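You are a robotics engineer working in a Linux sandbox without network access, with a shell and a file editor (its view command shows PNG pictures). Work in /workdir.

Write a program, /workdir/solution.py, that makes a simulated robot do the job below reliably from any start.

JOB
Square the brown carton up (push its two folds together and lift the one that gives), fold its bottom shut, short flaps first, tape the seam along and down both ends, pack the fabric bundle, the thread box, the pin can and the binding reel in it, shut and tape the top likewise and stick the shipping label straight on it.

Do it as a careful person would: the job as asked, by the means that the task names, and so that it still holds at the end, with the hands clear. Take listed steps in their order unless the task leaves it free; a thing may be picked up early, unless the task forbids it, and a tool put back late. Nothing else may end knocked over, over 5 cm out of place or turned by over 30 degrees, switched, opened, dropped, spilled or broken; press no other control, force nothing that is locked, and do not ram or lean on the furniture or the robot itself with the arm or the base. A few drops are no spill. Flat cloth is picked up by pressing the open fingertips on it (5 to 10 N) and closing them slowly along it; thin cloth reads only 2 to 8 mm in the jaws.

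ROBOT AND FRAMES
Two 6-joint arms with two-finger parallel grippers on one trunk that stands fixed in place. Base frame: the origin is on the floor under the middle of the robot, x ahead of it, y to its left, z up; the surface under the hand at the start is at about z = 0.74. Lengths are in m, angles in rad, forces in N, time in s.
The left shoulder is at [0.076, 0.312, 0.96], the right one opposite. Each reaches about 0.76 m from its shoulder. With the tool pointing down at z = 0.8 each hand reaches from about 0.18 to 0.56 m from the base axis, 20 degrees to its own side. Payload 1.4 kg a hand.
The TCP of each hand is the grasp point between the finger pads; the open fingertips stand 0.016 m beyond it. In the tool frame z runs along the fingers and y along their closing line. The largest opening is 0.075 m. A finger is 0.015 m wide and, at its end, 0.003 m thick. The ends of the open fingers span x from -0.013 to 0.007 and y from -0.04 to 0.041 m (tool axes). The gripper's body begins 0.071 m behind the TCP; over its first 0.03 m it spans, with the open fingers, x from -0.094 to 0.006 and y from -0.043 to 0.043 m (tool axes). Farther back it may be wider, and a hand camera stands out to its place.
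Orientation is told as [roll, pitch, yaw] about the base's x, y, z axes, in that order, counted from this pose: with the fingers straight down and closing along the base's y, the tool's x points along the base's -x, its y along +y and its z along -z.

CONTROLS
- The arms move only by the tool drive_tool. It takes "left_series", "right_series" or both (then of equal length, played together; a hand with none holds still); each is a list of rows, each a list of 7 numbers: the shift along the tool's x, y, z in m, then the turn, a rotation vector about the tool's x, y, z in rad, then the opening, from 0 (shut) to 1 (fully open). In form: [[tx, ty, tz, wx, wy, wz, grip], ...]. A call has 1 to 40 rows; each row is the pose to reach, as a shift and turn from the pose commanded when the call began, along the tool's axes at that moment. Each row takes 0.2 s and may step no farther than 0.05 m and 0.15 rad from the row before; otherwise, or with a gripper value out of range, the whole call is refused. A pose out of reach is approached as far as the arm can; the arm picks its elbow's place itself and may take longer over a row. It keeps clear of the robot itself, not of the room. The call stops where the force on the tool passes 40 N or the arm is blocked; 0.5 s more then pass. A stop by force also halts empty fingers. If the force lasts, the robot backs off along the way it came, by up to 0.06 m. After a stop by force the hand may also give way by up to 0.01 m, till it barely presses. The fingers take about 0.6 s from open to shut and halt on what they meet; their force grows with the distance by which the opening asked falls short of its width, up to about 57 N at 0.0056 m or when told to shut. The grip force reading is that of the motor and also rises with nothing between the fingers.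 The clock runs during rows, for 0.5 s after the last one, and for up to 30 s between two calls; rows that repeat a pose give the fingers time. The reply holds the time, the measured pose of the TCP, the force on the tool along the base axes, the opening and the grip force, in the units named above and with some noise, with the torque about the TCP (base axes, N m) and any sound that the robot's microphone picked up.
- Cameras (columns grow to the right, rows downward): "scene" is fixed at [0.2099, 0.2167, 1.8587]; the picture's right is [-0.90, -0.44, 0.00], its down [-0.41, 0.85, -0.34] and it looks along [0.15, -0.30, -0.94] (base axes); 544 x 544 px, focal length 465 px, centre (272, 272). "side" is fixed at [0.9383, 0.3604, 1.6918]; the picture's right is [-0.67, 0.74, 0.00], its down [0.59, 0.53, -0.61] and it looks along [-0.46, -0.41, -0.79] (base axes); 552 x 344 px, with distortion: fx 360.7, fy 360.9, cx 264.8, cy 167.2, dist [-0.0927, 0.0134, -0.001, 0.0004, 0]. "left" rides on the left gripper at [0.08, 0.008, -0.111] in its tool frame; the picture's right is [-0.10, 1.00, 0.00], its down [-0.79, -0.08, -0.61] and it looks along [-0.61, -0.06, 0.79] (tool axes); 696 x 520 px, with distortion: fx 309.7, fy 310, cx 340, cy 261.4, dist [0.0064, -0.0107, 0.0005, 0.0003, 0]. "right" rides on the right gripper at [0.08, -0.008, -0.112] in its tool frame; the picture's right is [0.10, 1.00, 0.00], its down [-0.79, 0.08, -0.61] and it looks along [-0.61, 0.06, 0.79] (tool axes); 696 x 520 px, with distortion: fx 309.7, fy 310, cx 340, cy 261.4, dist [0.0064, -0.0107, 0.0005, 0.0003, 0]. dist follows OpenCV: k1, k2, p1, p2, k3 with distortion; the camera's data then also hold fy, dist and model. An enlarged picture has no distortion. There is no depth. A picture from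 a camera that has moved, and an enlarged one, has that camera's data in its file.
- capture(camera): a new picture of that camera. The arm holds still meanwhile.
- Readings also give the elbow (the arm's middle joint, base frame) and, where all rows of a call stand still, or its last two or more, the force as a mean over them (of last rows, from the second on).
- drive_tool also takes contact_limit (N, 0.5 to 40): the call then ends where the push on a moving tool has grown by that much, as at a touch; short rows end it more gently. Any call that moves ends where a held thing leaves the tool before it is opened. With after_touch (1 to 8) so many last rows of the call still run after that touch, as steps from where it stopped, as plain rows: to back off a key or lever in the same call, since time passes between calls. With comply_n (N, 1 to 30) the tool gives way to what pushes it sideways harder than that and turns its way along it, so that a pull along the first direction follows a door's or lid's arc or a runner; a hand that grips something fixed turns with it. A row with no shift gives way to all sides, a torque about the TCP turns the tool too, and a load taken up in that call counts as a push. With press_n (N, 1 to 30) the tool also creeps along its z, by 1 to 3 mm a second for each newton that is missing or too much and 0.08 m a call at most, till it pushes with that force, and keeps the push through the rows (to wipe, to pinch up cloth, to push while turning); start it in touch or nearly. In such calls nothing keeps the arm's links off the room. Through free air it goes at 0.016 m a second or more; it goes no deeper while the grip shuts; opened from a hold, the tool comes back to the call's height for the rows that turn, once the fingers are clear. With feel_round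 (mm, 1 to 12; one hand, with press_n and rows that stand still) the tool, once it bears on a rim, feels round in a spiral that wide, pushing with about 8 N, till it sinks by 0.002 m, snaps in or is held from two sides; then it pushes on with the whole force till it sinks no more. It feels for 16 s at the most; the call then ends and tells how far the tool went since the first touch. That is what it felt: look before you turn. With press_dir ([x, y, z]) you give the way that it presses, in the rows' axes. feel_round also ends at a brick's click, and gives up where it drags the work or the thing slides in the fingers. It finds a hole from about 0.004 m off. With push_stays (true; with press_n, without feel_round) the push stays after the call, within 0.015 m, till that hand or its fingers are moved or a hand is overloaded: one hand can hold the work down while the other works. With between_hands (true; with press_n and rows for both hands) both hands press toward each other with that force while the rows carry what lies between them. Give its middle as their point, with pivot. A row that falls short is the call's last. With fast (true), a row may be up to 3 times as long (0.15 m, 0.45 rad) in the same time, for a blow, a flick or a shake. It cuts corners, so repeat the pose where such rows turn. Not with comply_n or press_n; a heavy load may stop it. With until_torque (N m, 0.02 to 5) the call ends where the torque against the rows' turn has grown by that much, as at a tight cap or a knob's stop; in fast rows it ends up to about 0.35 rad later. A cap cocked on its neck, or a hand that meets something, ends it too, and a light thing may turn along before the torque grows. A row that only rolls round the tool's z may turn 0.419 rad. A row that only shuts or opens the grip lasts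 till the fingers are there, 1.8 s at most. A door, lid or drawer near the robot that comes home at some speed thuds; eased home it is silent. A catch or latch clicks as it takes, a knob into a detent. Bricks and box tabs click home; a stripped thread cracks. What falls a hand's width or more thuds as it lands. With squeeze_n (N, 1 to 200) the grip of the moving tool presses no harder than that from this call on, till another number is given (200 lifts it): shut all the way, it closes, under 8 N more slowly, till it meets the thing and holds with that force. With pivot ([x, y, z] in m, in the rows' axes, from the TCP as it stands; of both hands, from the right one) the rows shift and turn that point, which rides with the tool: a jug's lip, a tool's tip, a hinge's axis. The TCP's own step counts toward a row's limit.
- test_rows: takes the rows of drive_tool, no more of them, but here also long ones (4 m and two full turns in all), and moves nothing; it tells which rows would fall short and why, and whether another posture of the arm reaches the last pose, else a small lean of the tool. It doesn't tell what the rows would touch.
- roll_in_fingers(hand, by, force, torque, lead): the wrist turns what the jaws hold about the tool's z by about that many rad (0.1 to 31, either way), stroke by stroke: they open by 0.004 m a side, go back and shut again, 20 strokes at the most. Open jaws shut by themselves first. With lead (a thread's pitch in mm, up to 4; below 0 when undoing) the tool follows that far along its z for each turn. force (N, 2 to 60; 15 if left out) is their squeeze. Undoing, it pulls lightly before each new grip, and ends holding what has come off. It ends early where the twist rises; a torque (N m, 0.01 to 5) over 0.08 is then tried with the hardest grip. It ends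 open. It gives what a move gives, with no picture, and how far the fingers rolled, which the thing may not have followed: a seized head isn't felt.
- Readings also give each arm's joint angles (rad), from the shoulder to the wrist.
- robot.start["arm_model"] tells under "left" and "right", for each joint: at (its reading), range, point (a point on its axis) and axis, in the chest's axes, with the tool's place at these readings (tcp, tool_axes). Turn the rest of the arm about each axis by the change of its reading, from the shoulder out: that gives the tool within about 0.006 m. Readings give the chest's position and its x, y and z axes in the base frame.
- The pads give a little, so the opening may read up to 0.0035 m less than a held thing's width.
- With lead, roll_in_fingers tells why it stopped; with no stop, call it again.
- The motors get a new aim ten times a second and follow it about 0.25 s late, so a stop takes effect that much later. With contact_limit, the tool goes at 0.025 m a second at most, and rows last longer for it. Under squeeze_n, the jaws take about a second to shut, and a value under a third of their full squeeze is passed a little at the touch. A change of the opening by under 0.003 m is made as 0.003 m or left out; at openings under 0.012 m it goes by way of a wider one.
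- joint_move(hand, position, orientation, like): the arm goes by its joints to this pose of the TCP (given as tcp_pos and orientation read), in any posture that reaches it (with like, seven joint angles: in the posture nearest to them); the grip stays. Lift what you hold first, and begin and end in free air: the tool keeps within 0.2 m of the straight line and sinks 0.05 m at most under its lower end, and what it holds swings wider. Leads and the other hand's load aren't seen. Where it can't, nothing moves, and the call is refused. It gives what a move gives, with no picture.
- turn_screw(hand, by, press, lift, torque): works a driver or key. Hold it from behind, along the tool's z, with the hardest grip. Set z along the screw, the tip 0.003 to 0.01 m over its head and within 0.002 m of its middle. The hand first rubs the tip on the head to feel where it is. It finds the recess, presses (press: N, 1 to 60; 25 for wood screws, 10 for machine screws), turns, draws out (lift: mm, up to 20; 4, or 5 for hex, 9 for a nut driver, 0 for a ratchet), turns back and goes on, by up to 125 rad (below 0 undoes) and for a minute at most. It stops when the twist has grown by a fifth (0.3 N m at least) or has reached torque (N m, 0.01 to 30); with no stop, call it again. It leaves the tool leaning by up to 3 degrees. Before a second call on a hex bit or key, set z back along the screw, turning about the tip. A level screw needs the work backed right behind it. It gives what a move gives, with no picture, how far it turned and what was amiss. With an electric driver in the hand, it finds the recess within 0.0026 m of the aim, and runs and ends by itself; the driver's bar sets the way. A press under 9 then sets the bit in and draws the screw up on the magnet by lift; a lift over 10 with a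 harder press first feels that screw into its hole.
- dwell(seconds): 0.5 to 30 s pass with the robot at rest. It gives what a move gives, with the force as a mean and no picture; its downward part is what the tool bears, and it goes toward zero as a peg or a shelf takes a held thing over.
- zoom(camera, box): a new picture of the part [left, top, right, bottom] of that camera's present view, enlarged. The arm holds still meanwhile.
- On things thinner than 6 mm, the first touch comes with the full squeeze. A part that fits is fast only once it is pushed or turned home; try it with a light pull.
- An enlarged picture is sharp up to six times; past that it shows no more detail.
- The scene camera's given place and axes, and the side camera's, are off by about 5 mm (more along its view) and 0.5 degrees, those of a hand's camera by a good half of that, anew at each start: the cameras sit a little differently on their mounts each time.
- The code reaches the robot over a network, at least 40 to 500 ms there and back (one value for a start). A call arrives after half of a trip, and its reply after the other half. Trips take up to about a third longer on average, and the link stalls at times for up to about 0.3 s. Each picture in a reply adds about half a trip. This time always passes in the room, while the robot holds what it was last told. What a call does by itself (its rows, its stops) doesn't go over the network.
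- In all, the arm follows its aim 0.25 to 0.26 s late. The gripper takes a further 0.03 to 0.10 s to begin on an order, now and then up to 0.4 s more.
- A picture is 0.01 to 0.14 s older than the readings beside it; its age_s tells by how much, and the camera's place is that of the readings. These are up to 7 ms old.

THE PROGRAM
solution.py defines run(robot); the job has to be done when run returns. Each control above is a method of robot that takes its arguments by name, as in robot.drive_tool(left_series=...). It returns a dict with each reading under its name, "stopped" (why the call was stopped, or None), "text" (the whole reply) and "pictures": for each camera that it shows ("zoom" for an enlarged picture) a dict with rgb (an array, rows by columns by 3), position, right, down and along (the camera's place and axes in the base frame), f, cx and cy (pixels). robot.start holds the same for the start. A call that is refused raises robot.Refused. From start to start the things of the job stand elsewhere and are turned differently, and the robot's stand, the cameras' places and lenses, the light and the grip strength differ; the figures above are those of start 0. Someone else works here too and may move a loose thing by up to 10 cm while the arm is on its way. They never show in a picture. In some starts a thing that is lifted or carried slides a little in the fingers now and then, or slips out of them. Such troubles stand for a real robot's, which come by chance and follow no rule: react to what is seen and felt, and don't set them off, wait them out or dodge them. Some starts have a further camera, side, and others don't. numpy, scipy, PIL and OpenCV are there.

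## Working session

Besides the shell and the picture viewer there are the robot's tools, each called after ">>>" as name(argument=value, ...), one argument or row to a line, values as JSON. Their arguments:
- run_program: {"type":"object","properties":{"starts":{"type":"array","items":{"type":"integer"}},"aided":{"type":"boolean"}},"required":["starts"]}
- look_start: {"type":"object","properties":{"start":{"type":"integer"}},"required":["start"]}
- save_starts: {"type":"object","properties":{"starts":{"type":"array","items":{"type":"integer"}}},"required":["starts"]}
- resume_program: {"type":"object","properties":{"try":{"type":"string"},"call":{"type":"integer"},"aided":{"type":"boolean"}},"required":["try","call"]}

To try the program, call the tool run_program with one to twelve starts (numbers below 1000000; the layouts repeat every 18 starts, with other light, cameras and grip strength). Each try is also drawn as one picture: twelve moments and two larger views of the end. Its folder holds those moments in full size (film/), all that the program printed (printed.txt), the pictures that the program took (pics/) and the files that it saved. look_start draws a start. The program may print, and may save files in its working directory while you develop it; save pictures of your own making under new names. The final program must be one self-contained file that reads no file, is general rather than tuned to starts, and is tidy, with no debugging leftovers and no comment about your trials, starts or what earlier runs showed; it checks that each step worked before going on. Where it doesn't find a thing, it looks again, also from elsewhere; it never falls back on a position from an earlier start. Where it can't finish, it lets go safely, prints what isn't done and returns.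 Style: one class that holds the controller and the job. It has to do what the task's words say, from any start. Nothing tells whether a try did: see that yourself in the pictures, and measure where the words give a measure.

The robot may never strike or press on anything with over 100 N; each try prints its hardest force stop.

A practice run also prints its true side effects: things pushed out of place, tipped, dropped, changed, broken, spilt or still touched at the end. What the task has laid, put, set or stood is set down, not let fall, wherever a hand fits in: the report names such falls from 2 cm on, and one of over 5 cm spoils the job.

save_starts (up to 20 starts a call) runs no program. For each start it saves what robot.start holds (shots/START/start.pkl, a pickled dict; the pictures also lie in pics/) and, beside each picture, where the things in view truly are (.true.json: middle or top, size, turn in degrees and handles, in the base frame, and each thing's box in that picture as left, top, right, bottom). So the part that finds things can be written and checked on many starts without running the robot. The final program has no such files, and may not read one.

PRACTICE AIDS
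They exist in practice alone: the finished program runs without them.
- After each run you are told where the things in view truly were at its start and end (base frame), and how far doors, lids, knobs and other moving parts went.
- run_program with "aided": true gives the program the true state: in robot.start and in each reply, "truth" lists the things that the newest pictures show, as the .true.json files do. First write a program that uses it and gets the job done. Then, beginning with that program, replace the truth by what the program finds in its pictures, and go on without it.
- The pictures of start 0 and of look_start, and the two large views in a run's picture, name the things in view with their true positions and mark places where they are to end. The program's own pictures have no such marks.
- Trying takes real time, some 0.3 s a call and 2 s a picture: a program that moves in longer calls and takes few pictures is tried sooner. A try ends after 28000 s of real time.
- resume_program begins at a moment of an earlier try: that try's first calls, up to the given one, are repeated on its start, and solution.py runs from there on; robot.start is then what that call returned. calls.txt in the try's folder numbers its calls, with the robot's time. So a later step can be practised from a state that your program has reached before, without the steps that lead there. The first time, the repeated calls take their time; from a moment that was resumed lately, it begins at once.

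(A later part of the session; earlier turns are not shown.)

View /workdir/v/m.png

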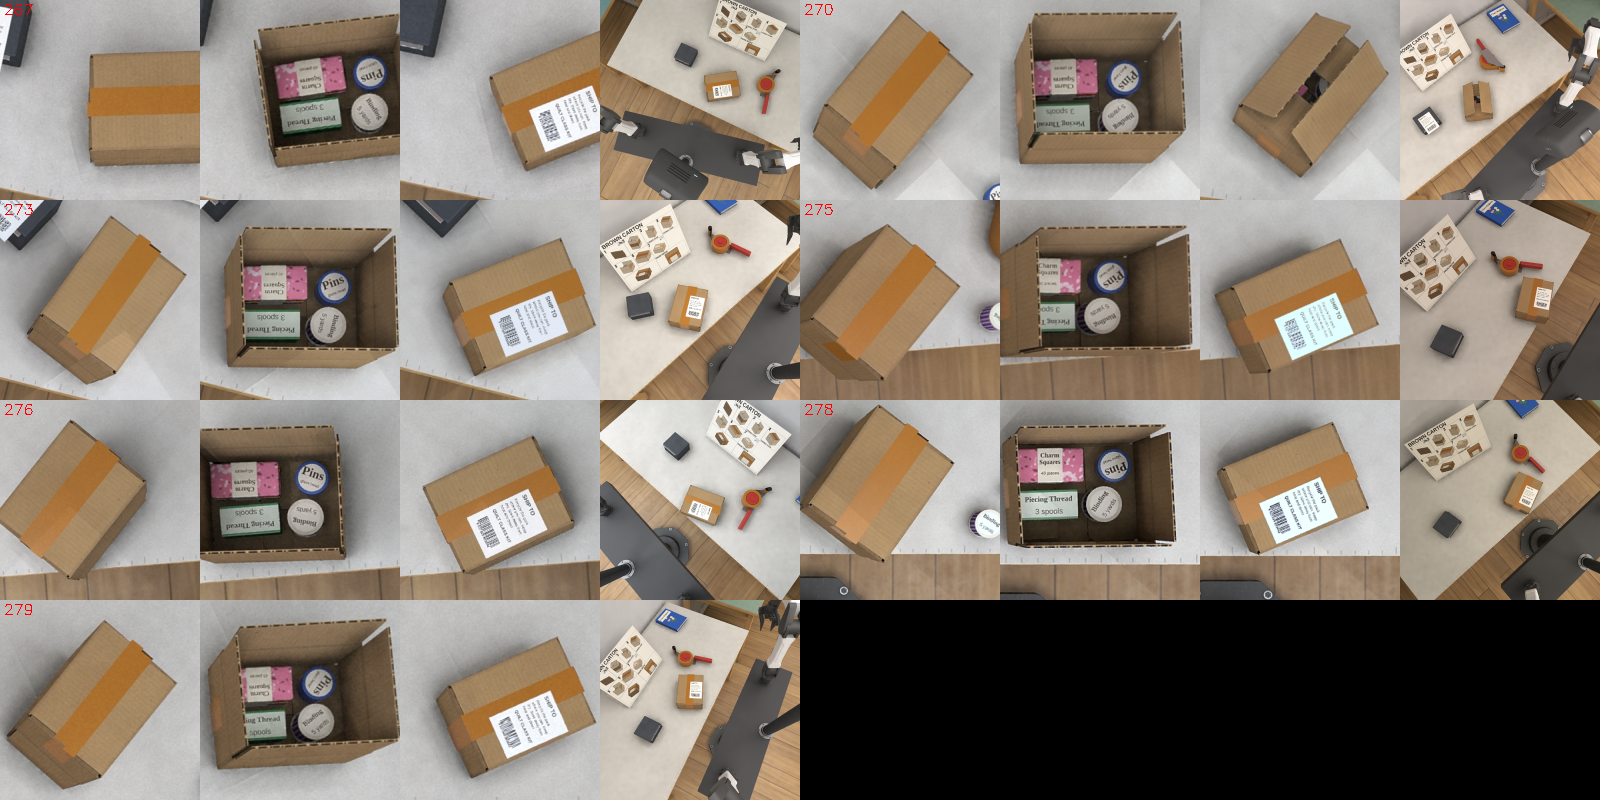

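```bash
cd /workdir && wc -l src/*; cat src/a_kin.py
```

```text
   354 src/a_kin.py
   389 src/b_vis.py
   192 src/c_way.py
   456 src/d_ctl.py
   112 src/dev.py
   632 src/e_job.py
     4 src/z_run.py
  2139 total
"""Squares a flat carton, tapes its bottom, packs it, tapes its top and labels it.

Lengths are in m, forces in N, joint angles in rad and all other angles in degrees.
A hand's pose is that of its fingertips. The arms are soft, so a force is exerted by
aiming each joint beyond its place by the torque wanted over its stiffness.
"""
import contextlib
import itertools
from collections import namedtuple

import cv2
import numpy as np
from scipy.ndimage import map_coordinates
from scipy.optimize import least_squares
from scipy.spatial.transform import Rotation

# ---------------------------------------------------------------- geometry

X, Y, Z = np.eye(3)
ZERO = np.zeros(3)
DOWN = np.diag([-1., 1., -1.])
TABLE = 0.74

Pose = namedtuple('Pose', 'p R')
# A waypoint: the grip (None keeps it) and the force exerted at the point `at` of the tool.
Way = namedtuple('Way', 'p R grip force at', defaults=(None, ZERO, ZERO))


def vec(*values):
    return np.array(values, float)


def norm(v):
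    return np.linalg.norm(v, axis=-1)


def unit(v):
    return v / norm(v)


def sin(degrees):
    return np.sin(np.radians(degrees))


def cos(degrees):
    return np.cos(np.radians(degrees))


def bearing(v):
    return np.degrees(np.arctan2(v[1], v[0]))


def rotation(vector):
    return cv2.Rodrigues(np.array(vector, float))[0]


def rotation_vector(R):
    return Rotation.from_matrix(R).as_rotvec()


def turn(axis, degrees):
    return rotation(axis * np.radians(degrees))


def pointing(z, x):
    """Tool axes with z as given and x as near as can be to the one given."""
    z = unit(z)
    x = unit(x - z * (x @ z))
    return np.column_stack([x, np.cross(z, x), z])


def lying(x, y, yaw, z=TABLE):
    """A level frame, on the table unless a height is given."""
    return Pose(vec(x, y, z), turn(Z, yaw))


def on(frame, local):
    """A pose or waypoint given in a frame, told in the frame's parent."""
    placed = local._replace(p=frame.p + frame.R @ local.p, R=frame.R @ local.R)
    return placed._replace(force=frame.R @ local.force) if isinstance(local, Way) else placed


def place(frame, point):
    return frame.p + frame.R @ point


def inverse(pose):
    return Pose(-pose.R.T @ pose.p, pose.R.T)


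def shifted(pose, by, **changes):
    return pose._replace(p=pose.p + by, **changes)


def nudged(pose, error):
    """The pose after a shift and a rotation vector, both along its own axes."""
    return shifted(pose, pose.R @ error[:3], R=pose.R @ rotation(error[3:6]))


def between(a, b, share):
    return Pose(a.p + (b.p - a.p) * share, rotation(rotation_vector(b.R @ a.R.T) * share) @ a.R)


def carried(frame, balls):
    """Rows of x, y, z and radius, given in a frame, told in the frame's parent."""
    return np.column_stack([frame.p + balls[:, :3] @ frame.R.T, balls[:, 3]])


# ---------------------------------------------------------------- the arms

SIDE = {'left': 1., 'right': -1.}
OTHER = {'left': 'right', 'right': 'left'}
UPPER_ARM, FOREARM, FOREARM_BEND = 0.264, np.hypot(.245, .06), np.arctan2(.06, .245)
WRIST_LINK, WRIST_TO_TIP, TIP_TO_TCP = 0.074, vec(.044, 0, .1823), vec(0, 0, -.016)
FLANGE = np.array([[0, 0, 1.], [0, 1, 0], [-1, 0, 0]])
LOWEST = vec(-2.58, -1.535, FOREARM_BEND + .1, -1.535, .035, -2.059)
HIGHEST = vec(3., 2.059, 3.054, 1.535, 3.106, 2.059)
STIFFNESS = vec(80, 80, 80, 10, 10, 10)
FRICTION_LAG = vec(.004, .011, .010, .007, .007, .007)
JAWS = 0.075
# Upright cylinders (x, y, top, radius) that cover the trunk's plate and its mast.
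TRUNK = np.array([(.095, y, .855, .07) for y in np.linspace(-.37, .37, 17)] + [(-.04, 0, 2, .06)])


def base(hand):
    return vec(.06, .3 * SIDE[hand], .96)


def outward(hand, p):
    """The level direction from the arm's base to a point."""
    return unit((p - base(hand)) * vec(1, 1, 0))


def chain(hand, q):
    """The fingertips' pose, a point on each joint's axis, and these axes."""
    side = SIDE[hand]
    swing = rotation(Z * -side * q[0])
    shoulder = base(hand) + swing[:, 0] * .02
    elbow = shoulder + swing @ vec(np.sin(q[1]), 0, np.cos(q[1])) * UPPER_ARM
    forearm = swing @ rotation(Y * (q[1] + q[2] - np.pi / 2))
    knuckle = elbow + forearm @ vec(.245, 0, .06)
    link = forearm @ rotation(Y * q[3])
    wrist = knuckle + link[:, 0] * WRIST_LINK
    R = link @ rotation(Z * side * (q[4] - np.pi / 2)) @ rotation(X * -side * q[5]) @ FLANGE
    points = np.array([base(hand), shoulder, elbow, knuckle, wrist, wrist])
    axes = np.array([-side * Z, *[swing[:, 1]] * 3, side * link[:, 2], -side * R[:, 2]])
    return Pose(wrist + R @ WRIST_TO_TIP, R), points, axes


def forward(hand, q):
    return chain(hand, q)[0]


def truly(hand, q, error):
    """The fingertips' pose at these readings, given the errors of the joints, the base and the tool."""
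    pose = forward(hand, q + error[:6])
    return shifted(pose, error[6:9] + pose.R @ error[9:12])


def solve(hand, pose):
    """Joint angles for a pose; they lie outside their ranges where it is out of reach."""
    side = SIDE[hand]
    wrist = pose.p - pose.R @ WRIST_TO_TIP - base(hand)
    yaw = np.arctan2(wrist[1], wrist[0])
    R = rotation(Z * -yaw) @ pose.R
    swerve, pitch = np.arcsin(np.clip(R[1, 2], -1, 1)), np.arctan2(-R[2, 2], R[0, 2])
    rest = (rotation(Y * pitch) @ rotation(Z * swerve)).T @ R @ FLANGE.T
    out = np.hypot(wrist[0], wrist[1]) - .02 - WRIST_LINK * np.cos(pitch)
    up = wrist[2] + WRIST_LINK * np.sin(pitch)
    bend = np.arccos(np.clip((out ** 2 + up ** 2 - UPPER_ARM ** 2 - FOREARM ** 2)
                             / (2 * UPPER_ARM * FOREARM), -1, np.cos(.09)))
    lift = np.arctan2(out, up) - np.arctan2(FOREARM * np.sin(bend), UPPER_ARM + FOREARM * np.cos(bend))
    elbow = bend + FOREARM_BEND
    return vec(-side * yaw, lift, elbow, pitch - lift - elbow + np.pi / 2,
               side * swerve + np.pi / 2, -side * np.arctan2(rest[2, 1], rest[1, 1]))


def margin(hand, *poses):
    """How far (rad) the joints stay from their limits in these poses; a straight elbow needs more."""
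    q = np.array([solve(hand, pose) for pose in poses])
    bend = (q - LOWEST)[:, 2].min()
    return min((q - LOWEST).min(), (HIGHEST - q).min(), .3 * bend if bend > 0 else -1)


def eased(hand, way):
    """The waypoint with the tool leant outward, and rolled, as far as the arm's reach asks for."""
    for lean in range(0, 60, 2):
        leant = way._replace(R=turn(np.cross(outward(hand, way.p), Z), lean) @ way.R)
        roll = solve(hand, leant)[5]
        leant = leant._replace(R=leant.R @ rotation(Z * SIDE[hand] * (roll - np.clip(roll, -1.95, 1.95))))
        if margin(hand, leant) > .06:
            return leant
    return way


FINGER_BALLS = np.array([(0, -.004, .004), (-.004, -.02, .007), (-.008, -.036, .011), (-.028, -.036, .008),
                         (-.008, -.064, .015), (-.035, -.061, .014), (-.06, -.068, .013), (-.082, -.074, .011)])
PALM_BALLS = np.array([(x, y, -.091, .014) for x in (-.005, -.031, -.057, -.083) for y in (-.032, 0, .032)]
                      + [(-.044, 0, z, .033) for z in (-.121, -.151, -.182, -.216)]
                      + [(x, 0, -.134, .007) for x in (0, .025, .05, .075)] + [(.092, 0, -.136, .016)])


def hand_balls(pose, grip):
    """Balls that cover the gripper and its camera."""
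    x, z, r = FINGER_BALLS.T
    fingers = [np.column_stack([x, side * (grip * JAWS / 2 + r * .8), z, r]) for side in (1, -1)]
    return carried(pose, np.vstack([*fingers, PALM_BALLS]))


def arm_balls(hand, q, grip):
    """Balls that cover the whole arm."""
    pose, (_, shoulder, elbow, knuckle, wrist, _), axes = chain(hand, q)
    links = [(*(shoulder + (elbow - shoulder) * t), .04) for t in (.5, .75, 1)]
    links += [(*(elbow + (knuckle - elbow) * t), .033) for t in np.arange(1, 6) / 6]
    links += [(*knuckle, .045), (*(knuckle + wrist) / 2, .035)]
    links += [(*(wrist + axes[4] * SIDE[hand] * d), .032) for d in (.035, .068)]
    return np.vstack([hand_balls(pose, grip), links])


def ball_gap(a, b):
    return (norm(a[:, None, :3] - b[None, :, :3]) - a[:, None, 3] - b[None, :, 3]).min()


def level_gap(a, b):
    return ball_gap(a * vec(1, 1, 0, 1), b * vec(1, 1, 0, 1))


def post_gap(balls, posts):
    """The least distance between balls and upright cylinders (x, y, top, radius)."""
    aside = norm(balls[:, None, :2] - posts[None, :, :2]) - posts[None, :, 3]
    over = balls[:, None, 2] - posts[None, :, 2]
    outside = np.hypot(np.maximum(aside, 0), np.maximum(over, 0))
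    return (outside + np.minimum(np.maximum(aside, over), 0) - balls[:, None, 3]).min()


# ---------------------------------------------------------------- the things

# The carton's frame lies in the middle of its walls, with y along its length and z toward
# the flaps that are up. Its walls, and their flaps, go round as near, left, far, right.
# The skew is the angle between the walls; up and down tell how far each flap is folded in.
Carton = namedtuple('Carton', 'p R skew up down')
HALF_LENGTH, HALF_WIDTH, HALF_HEIGHT, FLAP, CARD = .1015, .078, .0435, .0784, .0035
NEAR, LEFT, FAR, RIGHT = range(4)
END = {'left': LEFT, 'right': RIGHT}
OPEN, SHUT = (0, 0, 0, 0), (90, 90, 90, 90)
ON_ITS_SIDE = np.column_stack([Z, Y, -X])

GUN, LABEL = 'tape gun', 'shipping label'
ITEMS = {'fabric bundle': vec(.104, .053, .033), 'thread box': vec(.09, .046, .03),
         'pin can': vec(.052, .052, .026), 'binding reel': vec(.055, .055, .034)}
DRUMS = ('pin can', 'binding reel')
LABEL_THIRD, LABEL_WIDTH, LABEL_HEIGHT, LABEL_DROOP = .038, .076, .075, (0, 20, 25)
# The gun's frame lies on the table under the handle's front end, with x toward the roller.
GUN_MIDDLE, GUN_WEIGHT, HANDLE_WIDTH = .029, 3.9, .022
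GUN_ROLL, GUN_ROLLER, ROLLER_RADIUS = vec(.06, .029, GUN_MIDDLE), vec(.167, -.03, GUN_MIDDLE), .012
GUN_HUB, HUB_RADIUS = vec(.06, .0267, .051), .036

# Upright cylinders that cover each thing; the label's cover its feeder.
POSTS = {name: np.array([(x * (length - width) * .55, 0, height, width * (.5 if length == width else .58))
                         for x in (-1, 0, 1)]) for name, (length, width, height) in ITEMS.items()}
POSTS[GUN] = np.array([(x, 0, .045, .014) for x in np.linspace(-.117, 0, 7)]
                      + [(.06, .029, .058, .054), (.125, -.005, .055, .022), (.16, -.022, .058, .02)])
POSTS[LABEL] = np.array([(x, y, LABEL_HEIGHT, .02) for x in np.linspace(-.04, .07, 5)
                         for y in np.linspace(-.044, .044, 4)])
# Balls that cover each thing while it is carried.
BALLS = {name: POSTS[name] * vec(1, 1, .5, 1) for name in ITEMS}
BALLS[GUN] = np.array([(x, 0, GUN_MIDDLE, .018) for x in np.linspace(-.113, 0, 6)]
                      + [(*(GUN_ROLL + turn(Z, angle) @ X * .028), .033) for angle in range(0, 360, 60)]
                      + [(.13, -.005, GUN_MIDDLE, .027), (.16, -.022, GUN_MIDDLE, .028)])
BALLS[LABEL] = np.array([(x, y, z, .01) for x, z in ((-.04, 0), (0, -.005), (.05, -.02)) for y in (-.03, .03)])


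def standing(x, y, yaw, skew=90, up=OPEN, down=OPEN):
    """The upright carton, on its open flaps or on a shut face."""
    height = HALF_HEIGHT + (FLAP if down == OPEN else CARD / 2)
    return Carton(*lying(x, y, yaw, TABLE + height), skew, up, down)


def on_its_side(x, y, yaw, skew, down=OPEN):
    """The carton on a long wall with open flaps toward the robot; at a skew of 2 it is flat."""
    height = HALF_WIDTH * sin(skew) + CARD
    return Carton(vec(x, y, TABLE + height), turn(Z, yaw) @ ON_ITS_SIDE, skew, OPEN, down)


def heading(carton):
    """The carton's yaw; at 0 its length runs across in front of the robot."""
    return bearing(np.cross(carton.R[:, 1], Z))


def changed(carton, dx, dy, yaw, skew=0):
    """The carton slid, turned and sheared by so much, still resting on the table."""
    rise = HALF_WIDTH * (sin(carton.skew + skew) - sin(carton.skew)) * carton.R[2, 0]
    return shifted(carton, vec(dx, dy, rise), R=turn(Z, yaw) @ carton.R, skew=carton.skew + skew)


def upright(carton):
    return carton.R[2, 2] > .5


def shears(carton):
    """Whether the carton is opened, with no folded flap to keep it square."""
    return carton.skew > 3 and carton.up == carton.down == OPEN


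def sheared(carton, *changes):
    return [changed(carton, 0, 0, 0, change) for change in changes]


def rim(carton):
    """The frame in the middle between the hinges of the upper long flaps."""
    return on(carton, Pose(Z * HALF_HEIGHT, np.eye(3)))


def blocks_on(frame, blocks):
    """Blocks, each a middle and three half edges, given in a frame, told in its parent."""
    placed = np.array(blocks) @ frame.R.T
    placed[:, 0] += frame.p
    return placed


def hinge(carton, wall):
    """The frame in the middle of a wall's upper crease, with x inward and z up."""
    if wall in (NEAR, FAR):
        middle = vec(sin(carton.skew), -cos(carton.skew), 0) * HALF_WIDTH * (wall - 1)
        return on(carton, lying(*middle[:2], 90 * wall, HALF_HEIGHT))
    return on(carton, lying(0, HALF_LENGTH * (2 - wall), carton.skew + 90 * (wall + 1), HALF_HEIGHT - CARD))


def panels(carton):
    """The carton's walls and flaps as blocks."""
    blocks = []
    for wall in (NEAR, LEFT, FAR, RIGHT):
        half, height = (HALF_WIDTH, HALF_HEIGHT - CARD) if wall % 2 else (HALF_LENGTH, HALF_HEIGHT)
        middle = vec(-CARD / 2, 0, -height)
        local = [(middle, Y * half, Z * height, X * CARD / 2)]
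        for end, angle in ((Z, carton.up[wall]), (-Z, carton.down[wall])):
            flap, face = end * cos(angle) + X * sin(angle), end * sin(angle) - X * cos(angle)
            local.append((middle + end * height + flap * FLAP / 2, Y * (half - .003),
                          flap * FLAP / 2, face * CARD / 2))
        blocks.append(blocks_on(hinge(carton, wall), local))
    return np.vstack(blocks)


def label_blocks(droop):
    """The label's thirds as blocks, each sloping down by its angle."""
    halves = np.array([turn(Y, angle) @ X * LABEL_THIRD / 2 for angle in droop])
    middles = 2 * halves.cumsum(0) - halves - X * 1.5 * LABEL_THIRD
    return [(middle, half, Y * LABEL_WIDTH / 2, ZERO) for middle, half in zip(middles, halves)]


def carton_posts(carton):
    grid = np.array([(1, a, b, 0) for a in np.linspace(-.9, .9, 7) for b in (-1, 0, 1)])
    points = (grid @ panels(carton)).reshape(-1, 3)
    return np.column_stack([points, np.full(len(points), .01)])
```

```bash
cd /workdir && cat src/b_vis.py
```

```text
# ---------------------------------------------------------------- pictures

# A picture, balanced so that the table is white, with its camera's pose (right, down, along) and lens.
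View = namedtuple('View', 'p R focal centre bend image')
# A picture redrawn as seen from straight above: rows run along x and columns along y, 1 mm apart.
Plan = namedtuple('Plan', 'corner image')
WORKTOP = vec(.5, 0, 0), vec(.35, .75)  # the middle and the half size of what is looked at
FARTHEST = .72  # how far ahead a fingertip reaches

# A block is a middle and three half edges; these weights give its corners and points along its edges.
CORNERS = np.array([(1, *signs) for signs in itertools.product((-1, 1), repeat=3)])
EDGE_MARKS = [(np.insert(vec(1, *signs), axis, t), np.eye(4)[axis]) for axis, count in ((1, 18), (2, 8))
              for signs in itertools.product((-1, 1), repeat=2) for t in np.linspace(-.9, .9, count)]
EDGE_POINTS, EDGE_RUNS = np.array(EDGE_MARKS).swapaxes(0, 1)
OPEN_TIPS = np.array([(.007, -.039, .001), (.007, .039, .001)])
FAIR_FIT, GOOD_FIT = .42, .6


def table_colour(rgb):
    pixels = rgb[::4, ::4].reshape(-1, 3).astype(float)
    grey = pixels[np.ptp(pixels, axis=1) < .22 * pixels.max(1)]
    if len(grey) < 50:
        return np.full(3, 180.)
    return np.median(grey[grey.sum(1) >= .7 * np.percentile(grey.sum(1), 90)], axis=0)


def view_of(picture):
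    rgb = np.asarray(picture['rgb'])
    axes = Rotation.from_matrix(np.column_stack([picture[k] for k in ('right', 'down', 'along')])).as_matrix()
    return View(vec(*picture['position']), axes, vec(picture['f'], picture.get('fy', picture['f'])),
                vec(picture['cx'], picture['cy']) - .5, tuple(picture.get('dist', (0, 0)))[:2],
                (rgb / table_colour(rgb)).astype(np.float32))


def project(view, points):
    local = (points - view.p) @ view.R
    flat = np.clip(local[..., :2] / np.maximum(local[..., 2:], 1e-3), -1.5, 1.5)
    square = (flat ** 2).sum(-1, keepdims=True)
    return flat * (1 + view.bend[0] * square + view.bend[1] * square ** 2) * view.focal + view.centre


def ground(view, pixels, z):
    """Where the rays through these pixels meet the level z."""
    flat = (pixels - view.centre) / view.focal
    rays = np.concatenate([flat, np.ones_like(flat[..., :1])], -1) @ view.R.T
    return view.p + rays * (z - view.p[2]) / np.minimum(rays[..., 2:], -1e-3)


def sample(image, pixels, order=1, outside=0):
    return map_coordinates(image, [pixels[..., 1], pixels[..., 0]], order=order, cval=outside)


def plan_of(view, middle, half, z):
    corner = middle[:2] - half
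    x, y = np.meshgrid(*[c + np.arange(round(h * 2000)) / 1000 for c, h in zip(corner, half)], indexing='ij')
    pixels = project(view, np.stack([x, y, np.full_like(x, z)], -1)).astype(np.float32)
    return Plan(corner, cv2.remap(view.image, pixels, None, cv2.INTER_LINEAR))


def shares(image):
    """The shares of red, green and blue in each pixel, and its brightness."""
    smooth = cv2.GaussianBlur(image, (0, 0), .8)
    total = smooth.sum(2) + .05
    return (*np.moveaxis(smooth, 2, 0) / total, total / 3)


def brownness(image):
    r, g, b, _ = shares(image)
    return np.clip(np.minimum(r - g, g - b) / .07 - .15, 0, 1)


def bare(image):
    """Where an image has the table's colour."""
    r, g, b, light = shares(image)
    return (np.ptp([r, g, b], axis=0) < .05) & (light > .62)


def disc(diameter):
    return cv2.getStructuringElement(cv2.MORPH_ELLIPSE, (diameter, diameter))


def clear(image):
    """Where a plan's image shows bare table, with no print or edge."""
    light = cv2.GaussianBlur(image.mean(2), (0, 0), 1)
    return bare(image) & (cv2.morphologyEx(light, cv2.MORPH_BLACKHAT, disc(9)) < .1)


def pictured(image):
    """Where a plan's image lies well within the picture that it was drawn from."""
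    return cv2.erode(image.any(2).astype(np.uint8), disc(7), borderValue=0) > 0


def patches(plan, mask, bridge=3):
    """The pose, with x along the longer side, and the size of the rectangle round each patch in full view."""
    mask = cv2.morphologyEx(mask.astype(np.uint8), cv2.MORPH_OPEN, np.ones((2, 2)))
    count, labels, stats, _ = cv2.connectedComponentsWithStats(cv2.dilate(mask, disc(bridge)))
    cut_off = set(labels[(mask > 0) & ~pictured(plan.image)])
    for i in range(1, count):
        if stats[i, cv2.CC_STAT_AREA] > 300 and i not in cut_off:
            points = np.argwhere((labels == i) & (mask > 0)).astype(np.float32) - .5
            middle, size, angle = cv2.minAreaRect(points)
            pose = lying(*(plan.corner + vec(*middle) / 1000), angle + 90 * (size[1] > size[0]))
            if pose.p[0] < FARTHEST:
                yield pose, vec(max(size), min(size)) / 1000


def patch_like(plan, mask, size, bridge=3, slack=.022):
    """The pose of the patch that has about this size, or None."""
    misfits = [(abs(found - size[:2] - .003).max(), pose) for pose, found in patches(plan, mask, bridge)]
    misfit, pose = min(misfits, key=lambda pair: pair[0], default=(1, None))
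    return pose if misfit < slack else None


def bright_disc(plan, radius):
    """The pose of a printed disc that is brighter than what lies all round it, or None."""
    light = cv2.GaussianBlur(plan.image[..., 1], (0, 0), 1)
    score = np.zeros_like(light)
    for angle in range(0, 360, 10):
        inner, outer = (np.roll(light, (-round(r * cos(angle)), -round(r * sin(angle))), (0, 1))
                        for r in (radius * 1000 - 2.5, radius * 1000 + 2.5))
        score += np.clip((inner - outer) / .06, -1, 1) / 36
    score *= cv2.blur(cv2.morphologyEx(light, cv2.MORPH_BLACKHAT, disc(9)), (21, 21)) > .02
    score *= cv2.blur(plan.image.min(2), (31, 31)) > .75
    border = round(radius * 1000)
    score = cv2.GaussianBlur(score, (0, 0), 1)[border:-border, border:-border]
    best = np.unravel_index(score.argmax(), score.shape)
    return lying(*(plan.corner + (vec(*best) + border) / 1000), 0) if score[best] > .85 else None


def detect_item(name, view, middle, half):
    size = ITEMS[name]
    if name == 'binding reel':
        return bright_disc(plan_of(view, middle, half, TABLE + size[2]), size[0] / 2)
    plan = plan_of(view, middle, half, TABLE + size[2] * (1 if name == 'fabric bundle' else .55))
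    r, g, b, light = shares(plan.image)
    if name == 'fabric bundle':
        return patch_like(plan, (b - g > .025) & (r - g > .08) & (r > b) & (light > .55), size, 51)
    if name == 'thread box':
        return patch_like(plan, g - np.maximum(r, b) > .025, size, 45)
    return patch_like(plan, (b - g > .06) & (g > r), size, 15, .014)


def drum_side(size, R, sight):
    """How the curved side of a drum, with its axis along y of R, shows in a plan from this line of sight."""
    ring = np.array([R @ vec(cos(angle), 0, sin(angle)) for angle in range(0, 360, 15)]) * size[0] / 2
    near = R[:, 1] * np.copysign(size[2] / 2, -R[:, 1] @ sight)
    image = np.zeros((161, 161), np.float32)
    for points, value in ((np.vstack([ring + near, ring - near]), 1), (ring * .9 + near, 0)):
        cells = (points - sight * points[:, 2:] / sight[2])[:, 1::-1] * 1000 + 80.5
        cv2.fillConvexPoly(image, cv2.convexHull(np.int32(cells)), value)
    return image


def detect_fallen(name, view, middle, half):
    """The blue can or the purple reel where it has rolled on to its rim, with y along its axis, or None."""
    def coloured(middle, half):
        plan = plan_of(view, middle, half, TABLE + ITEMS[name][0] / 2)
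        r, g, b, _ = shares(plan.image)
        mask = np.float32((b - g > .06) & (b > r) & ((g > r) == (name == 'pin can')))
        return plan, cv2.morphologyEx(mask, cv2.MORPH_CLOSE, disc(9))

    found = [(.55, None)]
    for patch, (length, _) in patches(*coloured(middle, half)):
        plan, mask = coloured(patch.p, vec(.08, .08))
        in_full_view = plan.image[40:120, 40:120].any(2).mean() > .88
        if not (in_full_view and .04 < length < .15):
            continue
        for yaw, tilt in [(0, 90)] + [(yaw, 0) for yaw in range(0, 180, 6)]:
            side = drum_side(ITEMS[name], turn(Z, yaw) @ turn(X, tilt), patch.p + Z * ITEMS[name][0] / 2 - view.p)
            _, shared, _, cell = cv2.minMaxLoc(cv2.filter2D(mask, -1, side, borderType=cv2.BORDER_CONSTANT))
            pose = None if tilt else lying(*(plan.corner + vec(*cell[::-1]) / 1000), yaw)
            found.append((shared / (side.sum() + mask.sum() - shared), pose))
    return max(found, key=lambda pair: pair[0])[1]


def detect_gun(view, middle, half):
    def red_part(z, size):
        plan = plan_of(view, middle, half, TABLE + z)
        r, g, b, _ = shares(plan.image)
        return patch_like(plan, (r - np.maximum(g, b) > .2) & (abs(g - b) < .08), size, slack=.018)

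    hub, handle = red_part(.055, vec(.073, .073)), red_part(GUN_MIDDLE, vec(.13, .03))
    if hub is None or handle is None:
        return None
    along = handle.R[:, 0] * np.sign((hub.p - handle.p) @ handle.R[:, 0])
    origin = handle.p + along * ((hub.p - handle.p) @ along - GUN_ROLL[0])
    gun = lying(*origin[:2], bearing(along))
    return gun if norm((on(inverse(gun), hub).p - GUN_ROLL)[:2]) < .012 else None


def detect_label(view, middle, half):
    """The label, bright with the dark feeder on three sides; x points away from its free end."""
    plan = plan_of(view, middle, half, TABLE + LABEL_HEIGHT)
    light = plan.image.mean(2)[::3, ::3]
    dark = ((light < .6) & (light > .02)).astype(np.float32)
    grid = np.dstack([*np.mgrid[-30:31, -30:31] * .003, np.zeros((61, 61))])
    found = []
    for yaw in range(-90, 91, 6):
        x, y, _ = np.moveaxis(grid @ turn(Z, yaw), 2, 0)
        paper = (abs(x) < .057) & (abs(y) < .038)
        feeder = (x > -.025) & (x < .075) & (abs(y) < .056) & ~paper
        score = cv2.filter2D(dark, -1, feeder / feeder.sum() - paper / paper.sum())
        found.append((score.max(), *np.unravel_index(score.argmax(), score.shape), yaw))
    score, *cell, yaw = max(found)
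    if score < .55:
        return None
    label = fit_label(view, lying(*(plan.corner + vec(*cell) * .003), yaw, TABLE + LABEL_HEIGHT))
    return label and shifted(label, -Z * LABEL_HEIGHT)


def detect(name, view, middle, half):
    """A thing's pose within a rectangle of the table, or None."""
    if name == GUN:
        return detect_gun(view, middle, half)
    return detect_label(view, middle, half) if name == LABEL else detect_item(name, view, middle, half)


def silhouette(view, blocks, shrink=1):
    mask = np.zeros([n // shrink for n in view.image.shape[:2]], np.uint8)
    for corners in (project(view, CORNERS @ blocks) + .5) / shrink - .5:
        cv2.fillConvexPoly(mask, cv2.convexHull(np.int32(corners * 16)), 1, shift=4)
    return mask


def edge_points(blocks):
    return (EDGE_POINTS @ blocks).reshape(-1, 3)


def match_outline(view, blocks, inside, shade, usable, reach):
    """Which edge points lie on the blocks' outline, the edge found beside each, and its normal.

    `inside` is high on the thing; `shade` also falls at its edge and tells where exactly.
    """
    points, mask = edge_points(blocks), silhouette(view, blocks)
    pixels = project(view, points)
    runs = project(view, points + (EDGE_RUNS @ blocks).reshape(-1, 3) * .01) - pixels
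    normals = runs[:, ::-1] * vec(1, -1) / (norm(runs)[:, None] + 1e-9)
    ahead, behind = (sample(mask, pixels + normals * d, 0, 1) for d in (1.5, -1.5))
    which = np.flatnonzero(ahead != behind)
    normals = (normals * np.where(ahead, -1, 1)[:, None])[which, None]
    steps = np.arange(-reach, reach + .1, .25 if reach < 4 else 1)
    line = pixels[which, None] + steps[None, :, None] * normals
    fall = sample(inside, line - normals * 2) - sample(inside, line + normals * 2)
    fall *= sample(usable, line + normals * 4, 0) * (fall > .35)
    if reach < 4:
        fall = (fall > 0) * (sample(shade, line - normals * .7) - sample(shade, line + normals * .7))
    found = fall.max(1, initial=0) > .03
    best = (fall * (1 - .4 * abs(steps) / reach)).argmax(1)
    return which[found], line[np.arange(len(best)), best][found], normals[found, 0]


def misses(view, points, match):
    """By how many pixels the matched points miss their edges."""
    which, edges, normals = match
    return ((project(view, points[which]) - edges) * normals).sum(1)


def fit_outline(view, shape, spread, inside, shade, usable, reaches):
    """The parameters for which the blocks `shape(parameters)` have the outline seen, and their match."""
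    x = np.zeros(len(spread))
    for reach in reaches:
        match = match_outline(view, shape(x), inside, shade, usable, reach)
        x = least_squares(lambda x: np.r_[misses(view, edge_points(shape(x)), match), x / spread * reach / 5],
                          x, loss='soft_l1', f_scale=max(reach / 8, .5), x_scale=spread, max_nfev=12).x
    return x, match


def fit_label(view, guess, droop=ZERO, height_spread=1e-5):
    """The label's pose, parallel to the guess and against a darker ground, or None."""
    def placed(x):
        return on(guess, lying(*x))

    def shape(x):
        return blocks_on(placed(x), label_blocks(droop))

    blue = cv2.GaussianBlur(view.image[..., 2], (0, 0), .7)
    size = round(.007 * view.focal[0] / norm(view.p - guess.p)) | 1
    paper = np.clip(cv2.morphologyEx(blue, cv2.MORPH_CLOSE, disc(size)) * 2.5 - 1.5, 0, 1)
    x, match = fit_outline(view, shape, vec(.02, .02, 15, height_spread), paper, blue, np.ones_like(blue),
                           (size * 2, size * 2, size, 3, 2))
    good = abs(misses(view, edge_points(shape(x)), match)) < max(1.5, size / 4)
    return placed(x) if good.sum() > 45 else None


def best_shift(view, blocks, evidence, far):
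    """The level shift, up to `far`, that lays the blocks on the most evidence, and how much that is."""
    middle = blocks[:, 0].mean(0)
    mask = silhouette(view, blocks, 2)
    left, top, width, height = cv2.boundingRect(mask)
    if width == 0:
        return ZERO, -np.inf
    border = int(far * view.focal[0] / norm(view.p - middle) / 2) + 1
    window = np.pad(evidence, border)[top:top + height + 2 * border, left:left + width + 2 * border]
    scores = cv2.matchTemplate(window, mask[top:top + height, left:left + width].astype(np.float32), cv2.TM_CCORR)
    _, score, _, corner = cv2.minMaxLoc(scores)
    return ground(view, project(view, middle) + (vec(*corner) - border) * 2, middle[2]) - middle, score


def card_edges(view):
    """Two images that fall at the card's edge: its brownness, and its lack of blue."""
    return brownness(view.image), -cv2.GaussianBlur(view.image[..., 2], (0, 0), .7)


def fit_carton(view, guesses, usable, far):
    """The carton that explains the picture best, and how well, from 0 to 1."""
    brown, shade = card_edges(view)
    evidence = cv2.resize(((2 * brown - .8) * usable).astype(np.float32), None, fx=.5, fy=.5,
                          interpolation=cv2.INTER_AREA)
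    evidence = cv2.GaussianBlur(evidence, (0, 0), 1)
    tried = [(*best_shift(view, panels(guess), evidence, far), guess) for guess in guesses]
    fits = []
    for shift, _, guess in sorted(tried, key=lambda t: -t[1])[:3]:
        start = shifted(guess, shift)
        x, _ = fit_outline(view, lambda x: panels(changed(start, *x)), vec(.02, .02, 10, 10)[:3 + shears(guess)],
                           brown, shade, usable, (12, 12, 8, 8, 5, 3))
        carton = changed(start, *x) if abs(x[2:]).max() < 20 else start
        mask = cv2.morphologyEx(silhouette(view, panels(carton)), cv2.MORPH_CLOSE, disc(9))
        near = cv2.morphologyEx(mask, cv2.MORPH_GRADIENT, disc(41)) > 0
        either = np.where(usable, np.maximum(brown, mask), mask / 5)
        fits.append((carton, (brown * mask * usable)[near].sum() / (either[near].sum() + 100)))
    return max(fits, key=lambda fit: fit[1])


def taped_share(view, carton):
    """How much of the upper seam shows tape, which is redder than card, on both of its sides."""
    points = np.array([[place(rim(carton), vec(x, y, CARD)) for x in (-.06, -.005, .005, .06)]
                       for y in np.linspace(-.088, .088, 20)])
    redness = sample(cv2.GaussianBlur(view.image[..., 0] - view.image[..., 1], (0, 0), .8), project(view, points))
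    return (redness[:, 1:3].min(1) > 1.3 * np.median(redness[:, ::3])).mean()


def gapes(view, middle):
    """Whether the carton shows its shaded inside at this place, rather than a wall."""
    return np.median(plan_of(view, middle, vec(.06, .06), TABLE + 2 * HALF_WIDTH).image[..., 0]) < .7


def table_edge(plan):
    """The line x = a + b * y along which the table ends toward the robot, as (a, b)."""
    mask = cv2.morphologyEx(bare(plan.image).astype(np.uint8), cv2.MORPH_OPEN, disc(15))[:, ::10]
    x = plan.corner[0] + mask.argmax(0)[mask.any(0)] / 1000
    y = plan.corner[1] + np.flatnonzero(mask.any(0)) / 100
    lines = itertools.product(np.arange(.2, .45, .003), np.arange(-.4, .4, .01))
    return max(lines, key=lambda line: np.maximum(.006 - abs(line[0] + line[1] * y - x), 0).sum())


def fingertips(views, expected):
    """The pixels of the dark fingers' tips, which stay in place in all of a hand's views."""
    light, tips = np.percentile([view.image[..., 0] for view in views], 85, axis=0), []
    for left, top in expected.round().astype(int) - 18:
        window = light[top:top + 37, left:left + 37]
        dark = np.argwhere(window <= (window.min() + window[0].mean()) / 2)
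        tips.append(dark[dark[:, 0] <= dark[0, 0] + 1].mean(0)[::-1] + (left, top - 1))
    return np.array(tips)


def likeness(known, seen, usable):
    """The best correlation of a plan's image with a larger one, and the shift that gives it."""
    size, spare, valid = len(known), len(seen) - len(known), pictured(known)
    known, seen = (cv2.GaussianBlur(image, (0, 0), 1.5) for image in (known, seen))
    scores = [(0, 0, 0)]
    for i, j in itertools.product(range(0, spare + 1, 2), repeat=2):
        mask = usable[i:i + size, j:j + size] & valid
        if mask.mean() > .2:
            a, b = known[mask], seen[i:i + size, j:j + size][mask]
            a, b = (a - a.mean(0)).ravel(), (b - b.mean(0)).ravel()
            scores.append((a @ b / (norm(a) * max(norm(b), .7 * norm(a)) + 1e-6), i, j))
    score, i, j = max(scores)
    return score * (0 < i < spare and 0 < j < spare), vec(i - spare / 2, j - spare / 2, 0) / 1000


def hub_offset(view):
    """How far the dark ring round the gun's hub lies off its place, in a view given in the gun's frame."""
    def errors(offset):
        return norm(ground(view, pixels, GUN_HUB[2] + offset[2]) - GUN_HUB - offset) - HUB_RADIUS

    light, offset = cv2.GaussianBlur(view.image[..., 0], (0, 0), 1), ZERO
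    dark = cv2.morphologyEx(np.log(light + .02), cv2.MORPH_BLACKHAT, disc(15))
    spokes = np.array([turn(Z, angle) @ X for angle in range(96, 265, 3)])[:, None]
    for reach in (.018, .01, .004):
        radii = HUB_RADIUS + np.linspace(-reach, reach, 150)[:, None]
        lines = project(view, GUN_HUB + offset + spokes * radii)
        depths = sample(dark, lines)
        pixels = lines[np.arange(len(lines)), depths.argmax(1)][depths.max(1) > .25]
        if len(pixels) < 20:
            return None
        offset = least_squares(errors, offset, loss='soft_l1', f_scale=.0002, x_scale=.01).x
    return offset if np.median(abs(errors(offset))) < .0005 else None
```

```bash
cd /workdir && cat src/c_way.py
```

```text
# ---------------------------------------------------------------- how the hands meet the things

HANDLER = {'fabric bundle': 'left', 'thread box': 'left', LABEL: 'left',
           'pin can': 'right', 'binding reel': 'right', GUN: 'right'}
# Where each item goes in the carton, and how far the hand leans away from the far wall.
SLOTS = {'fabric bundle': (.04, .039, 16), 'thread box': (-.024, .041, 0),
         'pin can': (.04, -.06, 16), 'binding reel': (-.023, -.046, 0)}
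CREASE_YAW, SEAM_YAW, LABEL_YAW = -7, 51, 20
HOVER = .05
TOP_SPOTS = {hand: vec(.05 * side, .078 * side, HALF_HEIGHT + CARD) for hand, side in SIDE.items()}
ON_END, ON_TOP = HALF_LENGTH + CARD + ROLLER_RADIUS, CARD + ROLLER_RADIUS


def parked(hand):
    return Way(vec(.174, .545 * SIDE[hand], .99), turn(Z, 65 * SIDE[hand]) @ DOWN)


def backed(way, distance, **changes):
    return shifted(way, -way.R[:, 2] * distance, **changes)


def above(hand, way, height):
    return eased(hand, shifted(way, Z * height, force=ZERO))


def pitched(way, axis, degrees):
    """The waypoint turned about its grasp point."""
    R = turn(axis, degrees) @ way.R
    return shifted(way, (way.R - R) @ TIP_TO_TCP, R=R)


def poke(flat, y, z, lean=12, force=ZERO):
    """The left fingers' leading corners at a point over the flat carton's middle line."""
    R = pointing(vec(0, -sin(lean), -cos(lean)), -Y)
    return on(flat, Way(vec(0, y, z) - R[:, 0] * .007, R, .5, force))


def stop(flat, y, lean=0, force=ZERO):
    """The right fingertips on the table at the flat carton's middle line."""
    return on(flat, Way(Y * y, pointing(vec(.1, sin(lean), -cos(lean)), -X), .02, force))


def opened(flat, fold, angle, push):
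    """Both hands on the folds of a carton that is open by this angle; its right fold is at y = fold."""
    across = vec(0, 2 * HALF_WIDTH + 2 * HALF_LENGTH * cos(angle), 2 * HALF_LENGTH * sin(angle))
    force = -unit(across) * push
    left = poke(flat, fold + across[1] + .006 * sin(angle), across[2] + .003, 12 + angle / 10, force)
    right = stop(flat, fold - .005, max(angle - 50, 0), vec(0, -force[1], -4))
    return {'left': eased('left', left), 'right': right}


def pinch(carton, wall, angle, along, out, lean, camera=1):
    """Jaws on both faces of an upper flap that is folded in by this angle."""
    R = pointing(vec(0, sin(lean), -cos(lean)), Y * camera)
    flap = on(hinge(carton, wall), Pose(ZERO, turn(Y, angle)))
    return on(flap, Way(vec(-CARD / 2, along, out) - R @ TIP_TO_TCP, R))


def raising(hand, carton, goal, lean, along):
    """Waypoints up to the upper flap of a lying carton, and on till the carton stands at the goal."""
    start, end = (pinch(c, FAR, 0, along, .05, lean * SIDE[hand], -SIDE[hand]) for c in (carton, goal))
    grasp = pitched(start, carton.R[:, 1], 22)._replace(grip=.7)
    height, width = end.p[2] - TABLE, 2 * HALF_WIDTH * sin(goal.skew)
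    landing = ((94, 0, .025), (94, 0, .011)) if goal.down == SHUT else ((85, -.018, .02), (85, -.018, .003))
    swing = [shifted(pitched(end, Y, angle - 90), vec(ahead, 0, up + height * (sin(angle) - 1) + width * cos(angle)))
             for angle, ahead, up in ((50, landing[0][1] - .03, .012), (80, landing[0][1], .02), *landing)]
    return [backed(grasp, .065), grasp, shifted(pitched(start, carton.R[:, 1], 30), Z * .05), *swing,
            backed(pitched(swing[-1], Y, 87 - landing[1][0]), .065)]


def squaring_pinch(hand, carton):
    """The jaws on the short flap at the hand's own end."""
    side = SIDE[hand]
    return pinch(carton, END[hand], 0, -.018 * side, .042, 15 * side, -side)


def long_pinch(carton, wall, angle, down=0):
    """The left jaws on the left corner of a long flap."""
    along, out, lean = (-.083, .055, 52) if wall == FAR else (.086, .06, -74)
    return pinch(carton, wall, angle, along, out, lean)._replace(force=-Z * down)


def flap_push(carton, wall, along, R, angle, push=0, gap=0):
    """Fingertips on the outer face of an upper flap that is folded in by this angle."""
    flap = on(hinge(carton, wall), Pose(ZERO, turn(Y, angle)))
    return on(flap, Way(vec(-.006 - gap, along, .055), flap.R.T @ carton.R @ R, .02, X * push))


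def short_push(hand, carton, angle, *push_and_gap):
    lean = np.interp(angle, (75, 120, 140), (30, 20, 8))
    R = pointing(vec(.25 * cos(lean), -SIDE[hand] * sin(lean), -cos(lean)), -X)
    return flap_push(carton, END[hand], -.02 * SIDE[hand], R, angle, *push_and_gap)


def long_push(hand, carton, angle, *push_and_gap):
    if hand == 'left':
        return flap_push(carton, FAR, -.02, pointing(vec(-.85, -1.1, -1), Y), angle, *push_and_gap)
    return flap_push(carton, NEAR, .02, pointing(vec(.8, 0, -1), -X), angle, *push_and_gap)


def short_hold(carton, z, down=0):
    """The open right hand across the ends of both short flaps."""
    return eased('right', on(rim(carton), Way(vec(-.028, 0, z), pointing(vec(.15, .15, -1), -X), 1, -Z * down)))


def seam_hold(carton, z, down=0):
    """The open left hand across the seam."""
    return on(rim(carton), Way(vec(0, .045, z), pointing(vec(0, -.9, -1), Y), 1, -Z * down))


def brace(carton, z, down=0):
    """The left fingertips on the far flap, clear of the gun at the left end."""
    return on(rim(carton), Way(vec(.06, .06, z), pointing(vec(-.85, -1.1, -1), turn(Z, 95) @ X), .02, -Z * down))


def pad(hand, point, force=ZERO):
    """The back of a fingertip on a level face, where it has the best hold."""
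    out = outward(hand, point)
    R = pointing(out * sin(38) - Z * cos(38), np.cross(Z, out) * SIDE[hand])
    return Way(point + Z * .002, R, 0, force)


def squeeze(hand, frame, x, z, pitch, push, gap=0):
    """The back of a fingertip on an end wall."""
    inward, slant = -Y * SIDE[hand], turn(Y, pitch) @ X
    R = pointing(inward * cos(52) + slant * sin(52), -slant) @ turn(Z, 90 * SIDE[hand])
    return on(frame, Way(vec(x, 0, z) - inward * (.108 + gap), R, 0, (inward + Z * .1) * push))


def item_grasp(name, yaw, lean):
    """The jaws round an item's upper part."""
    R = turn(Z, yaw) @ DOWN @ turn(Y, lean)
    return Way(Z * (ITEMS[name][2] - .016) - (R @ TIP_TO_TCP) * vec(.5, .5, 0), R, 1)


def lowering(carton, name, grasp):
    """Waypoints that take an item from over the open flaps down to its slot."""
    hand, (x, y, lean) = HANDLER[name], SLOTS[name]
    way = on(lying(0, y, 90 * SIDE[hand] - bearing(grasp.R[:, 0]), 4 * CARD - HALF_HEIGHT), grasp)
    return [above(hand, on(carton, Way(way.p + X * x * share, turn(Y, -lean) @ way.R)), height)
            for share, height in ((0, .18), (0, .12), (.5, .08), (1, .045), (1, .002))]


def gun_grasp(lean, for_taping=False):
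    """The jaws round the gun's handle; for taping, the camera lies over the roll."""
    R = pointing(vec(sin(lean), 0, -cos(lean)), X if for_taping else -X)
    return Way(vec(-.022 if for_taping else -.04, 0, GUN_MIDDLE) - R @ TIP_TO_TCP, R, .8)


def item_grasps(name, *leans):
    return [item_grasp(name, yaw, lean) for lean in leans for yaw in range(0, 360, 30 if name in DRUMS else 180)]


def working_grasps(name):
    """The grasps with which the gun can tape, or the hand with an item fits into the carton."""
    return [gun_grasp(15, True)] if name == GUN else item_grasps(name, 11)


def moving_grasps(name):
    """The grasps with which a thing can be moved about the table."""
    return [gun_grasp(lean) for lean in (15, 25, 35, 0)] if name == GUN else item_grasps(name, 12, -12, -28)


def rolling(carton, grasp, y, z, tilt, force=ZERO):
    """The gun's roller at a point over the seam, with the handle tilted ahead by so much."""
    along, across = vec(0, -sin(tilt), -cos(tilt)), vec(0, -cos(tilt), sin(tilt))
    R = np.column_stack([along, across, -X])
    way = on(Pose(vec(0, y, z) - R @ GUN_ROLLER, R), grasp)
    return on(rim(carton), Way(way.p, way.R, None, force, grasp.R.T @ (GUN_ROLLER - grasp.p)))


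def label_pinch(label, back=0, up=0):
    """The jaws round the label's free end."""
    return on(label, Way(vec(.016 - 1.5 * LABEL_THIRD - back, 0, up), pointing(vec(cos(25), 0, -sin(25)), -Y)))


def laying(spot, grasp, slope, height=0):
    """The label with its far edge in place, sloping up from there to the third that is held."""
    bend = LABEL_THIRD * vec(1.5 - 2 * cos(slope), 0, 2 * sin(slope)) + Z * height
    return on(on(spot, Pose(bend, turn(Y, 20))), shifted(grasp, X * LABEL_THIRD / 2))


def stamp(spot, x, z, down=0):
    """The open right hand across the label."""
    return on(spot, Way(vec(x, 0, z), pointing(vec(-.6, .15, -1), -X), .6, -Z * down))


def stamps(spot, *places):
    """Waypoints that press the label on at these places along it."""
    return [stamp(spot, x, *step) for x in places for step in ((.012, 0), (0, 0), (0, 9), (0, 9), (0, 0), (.012, 0))]
```

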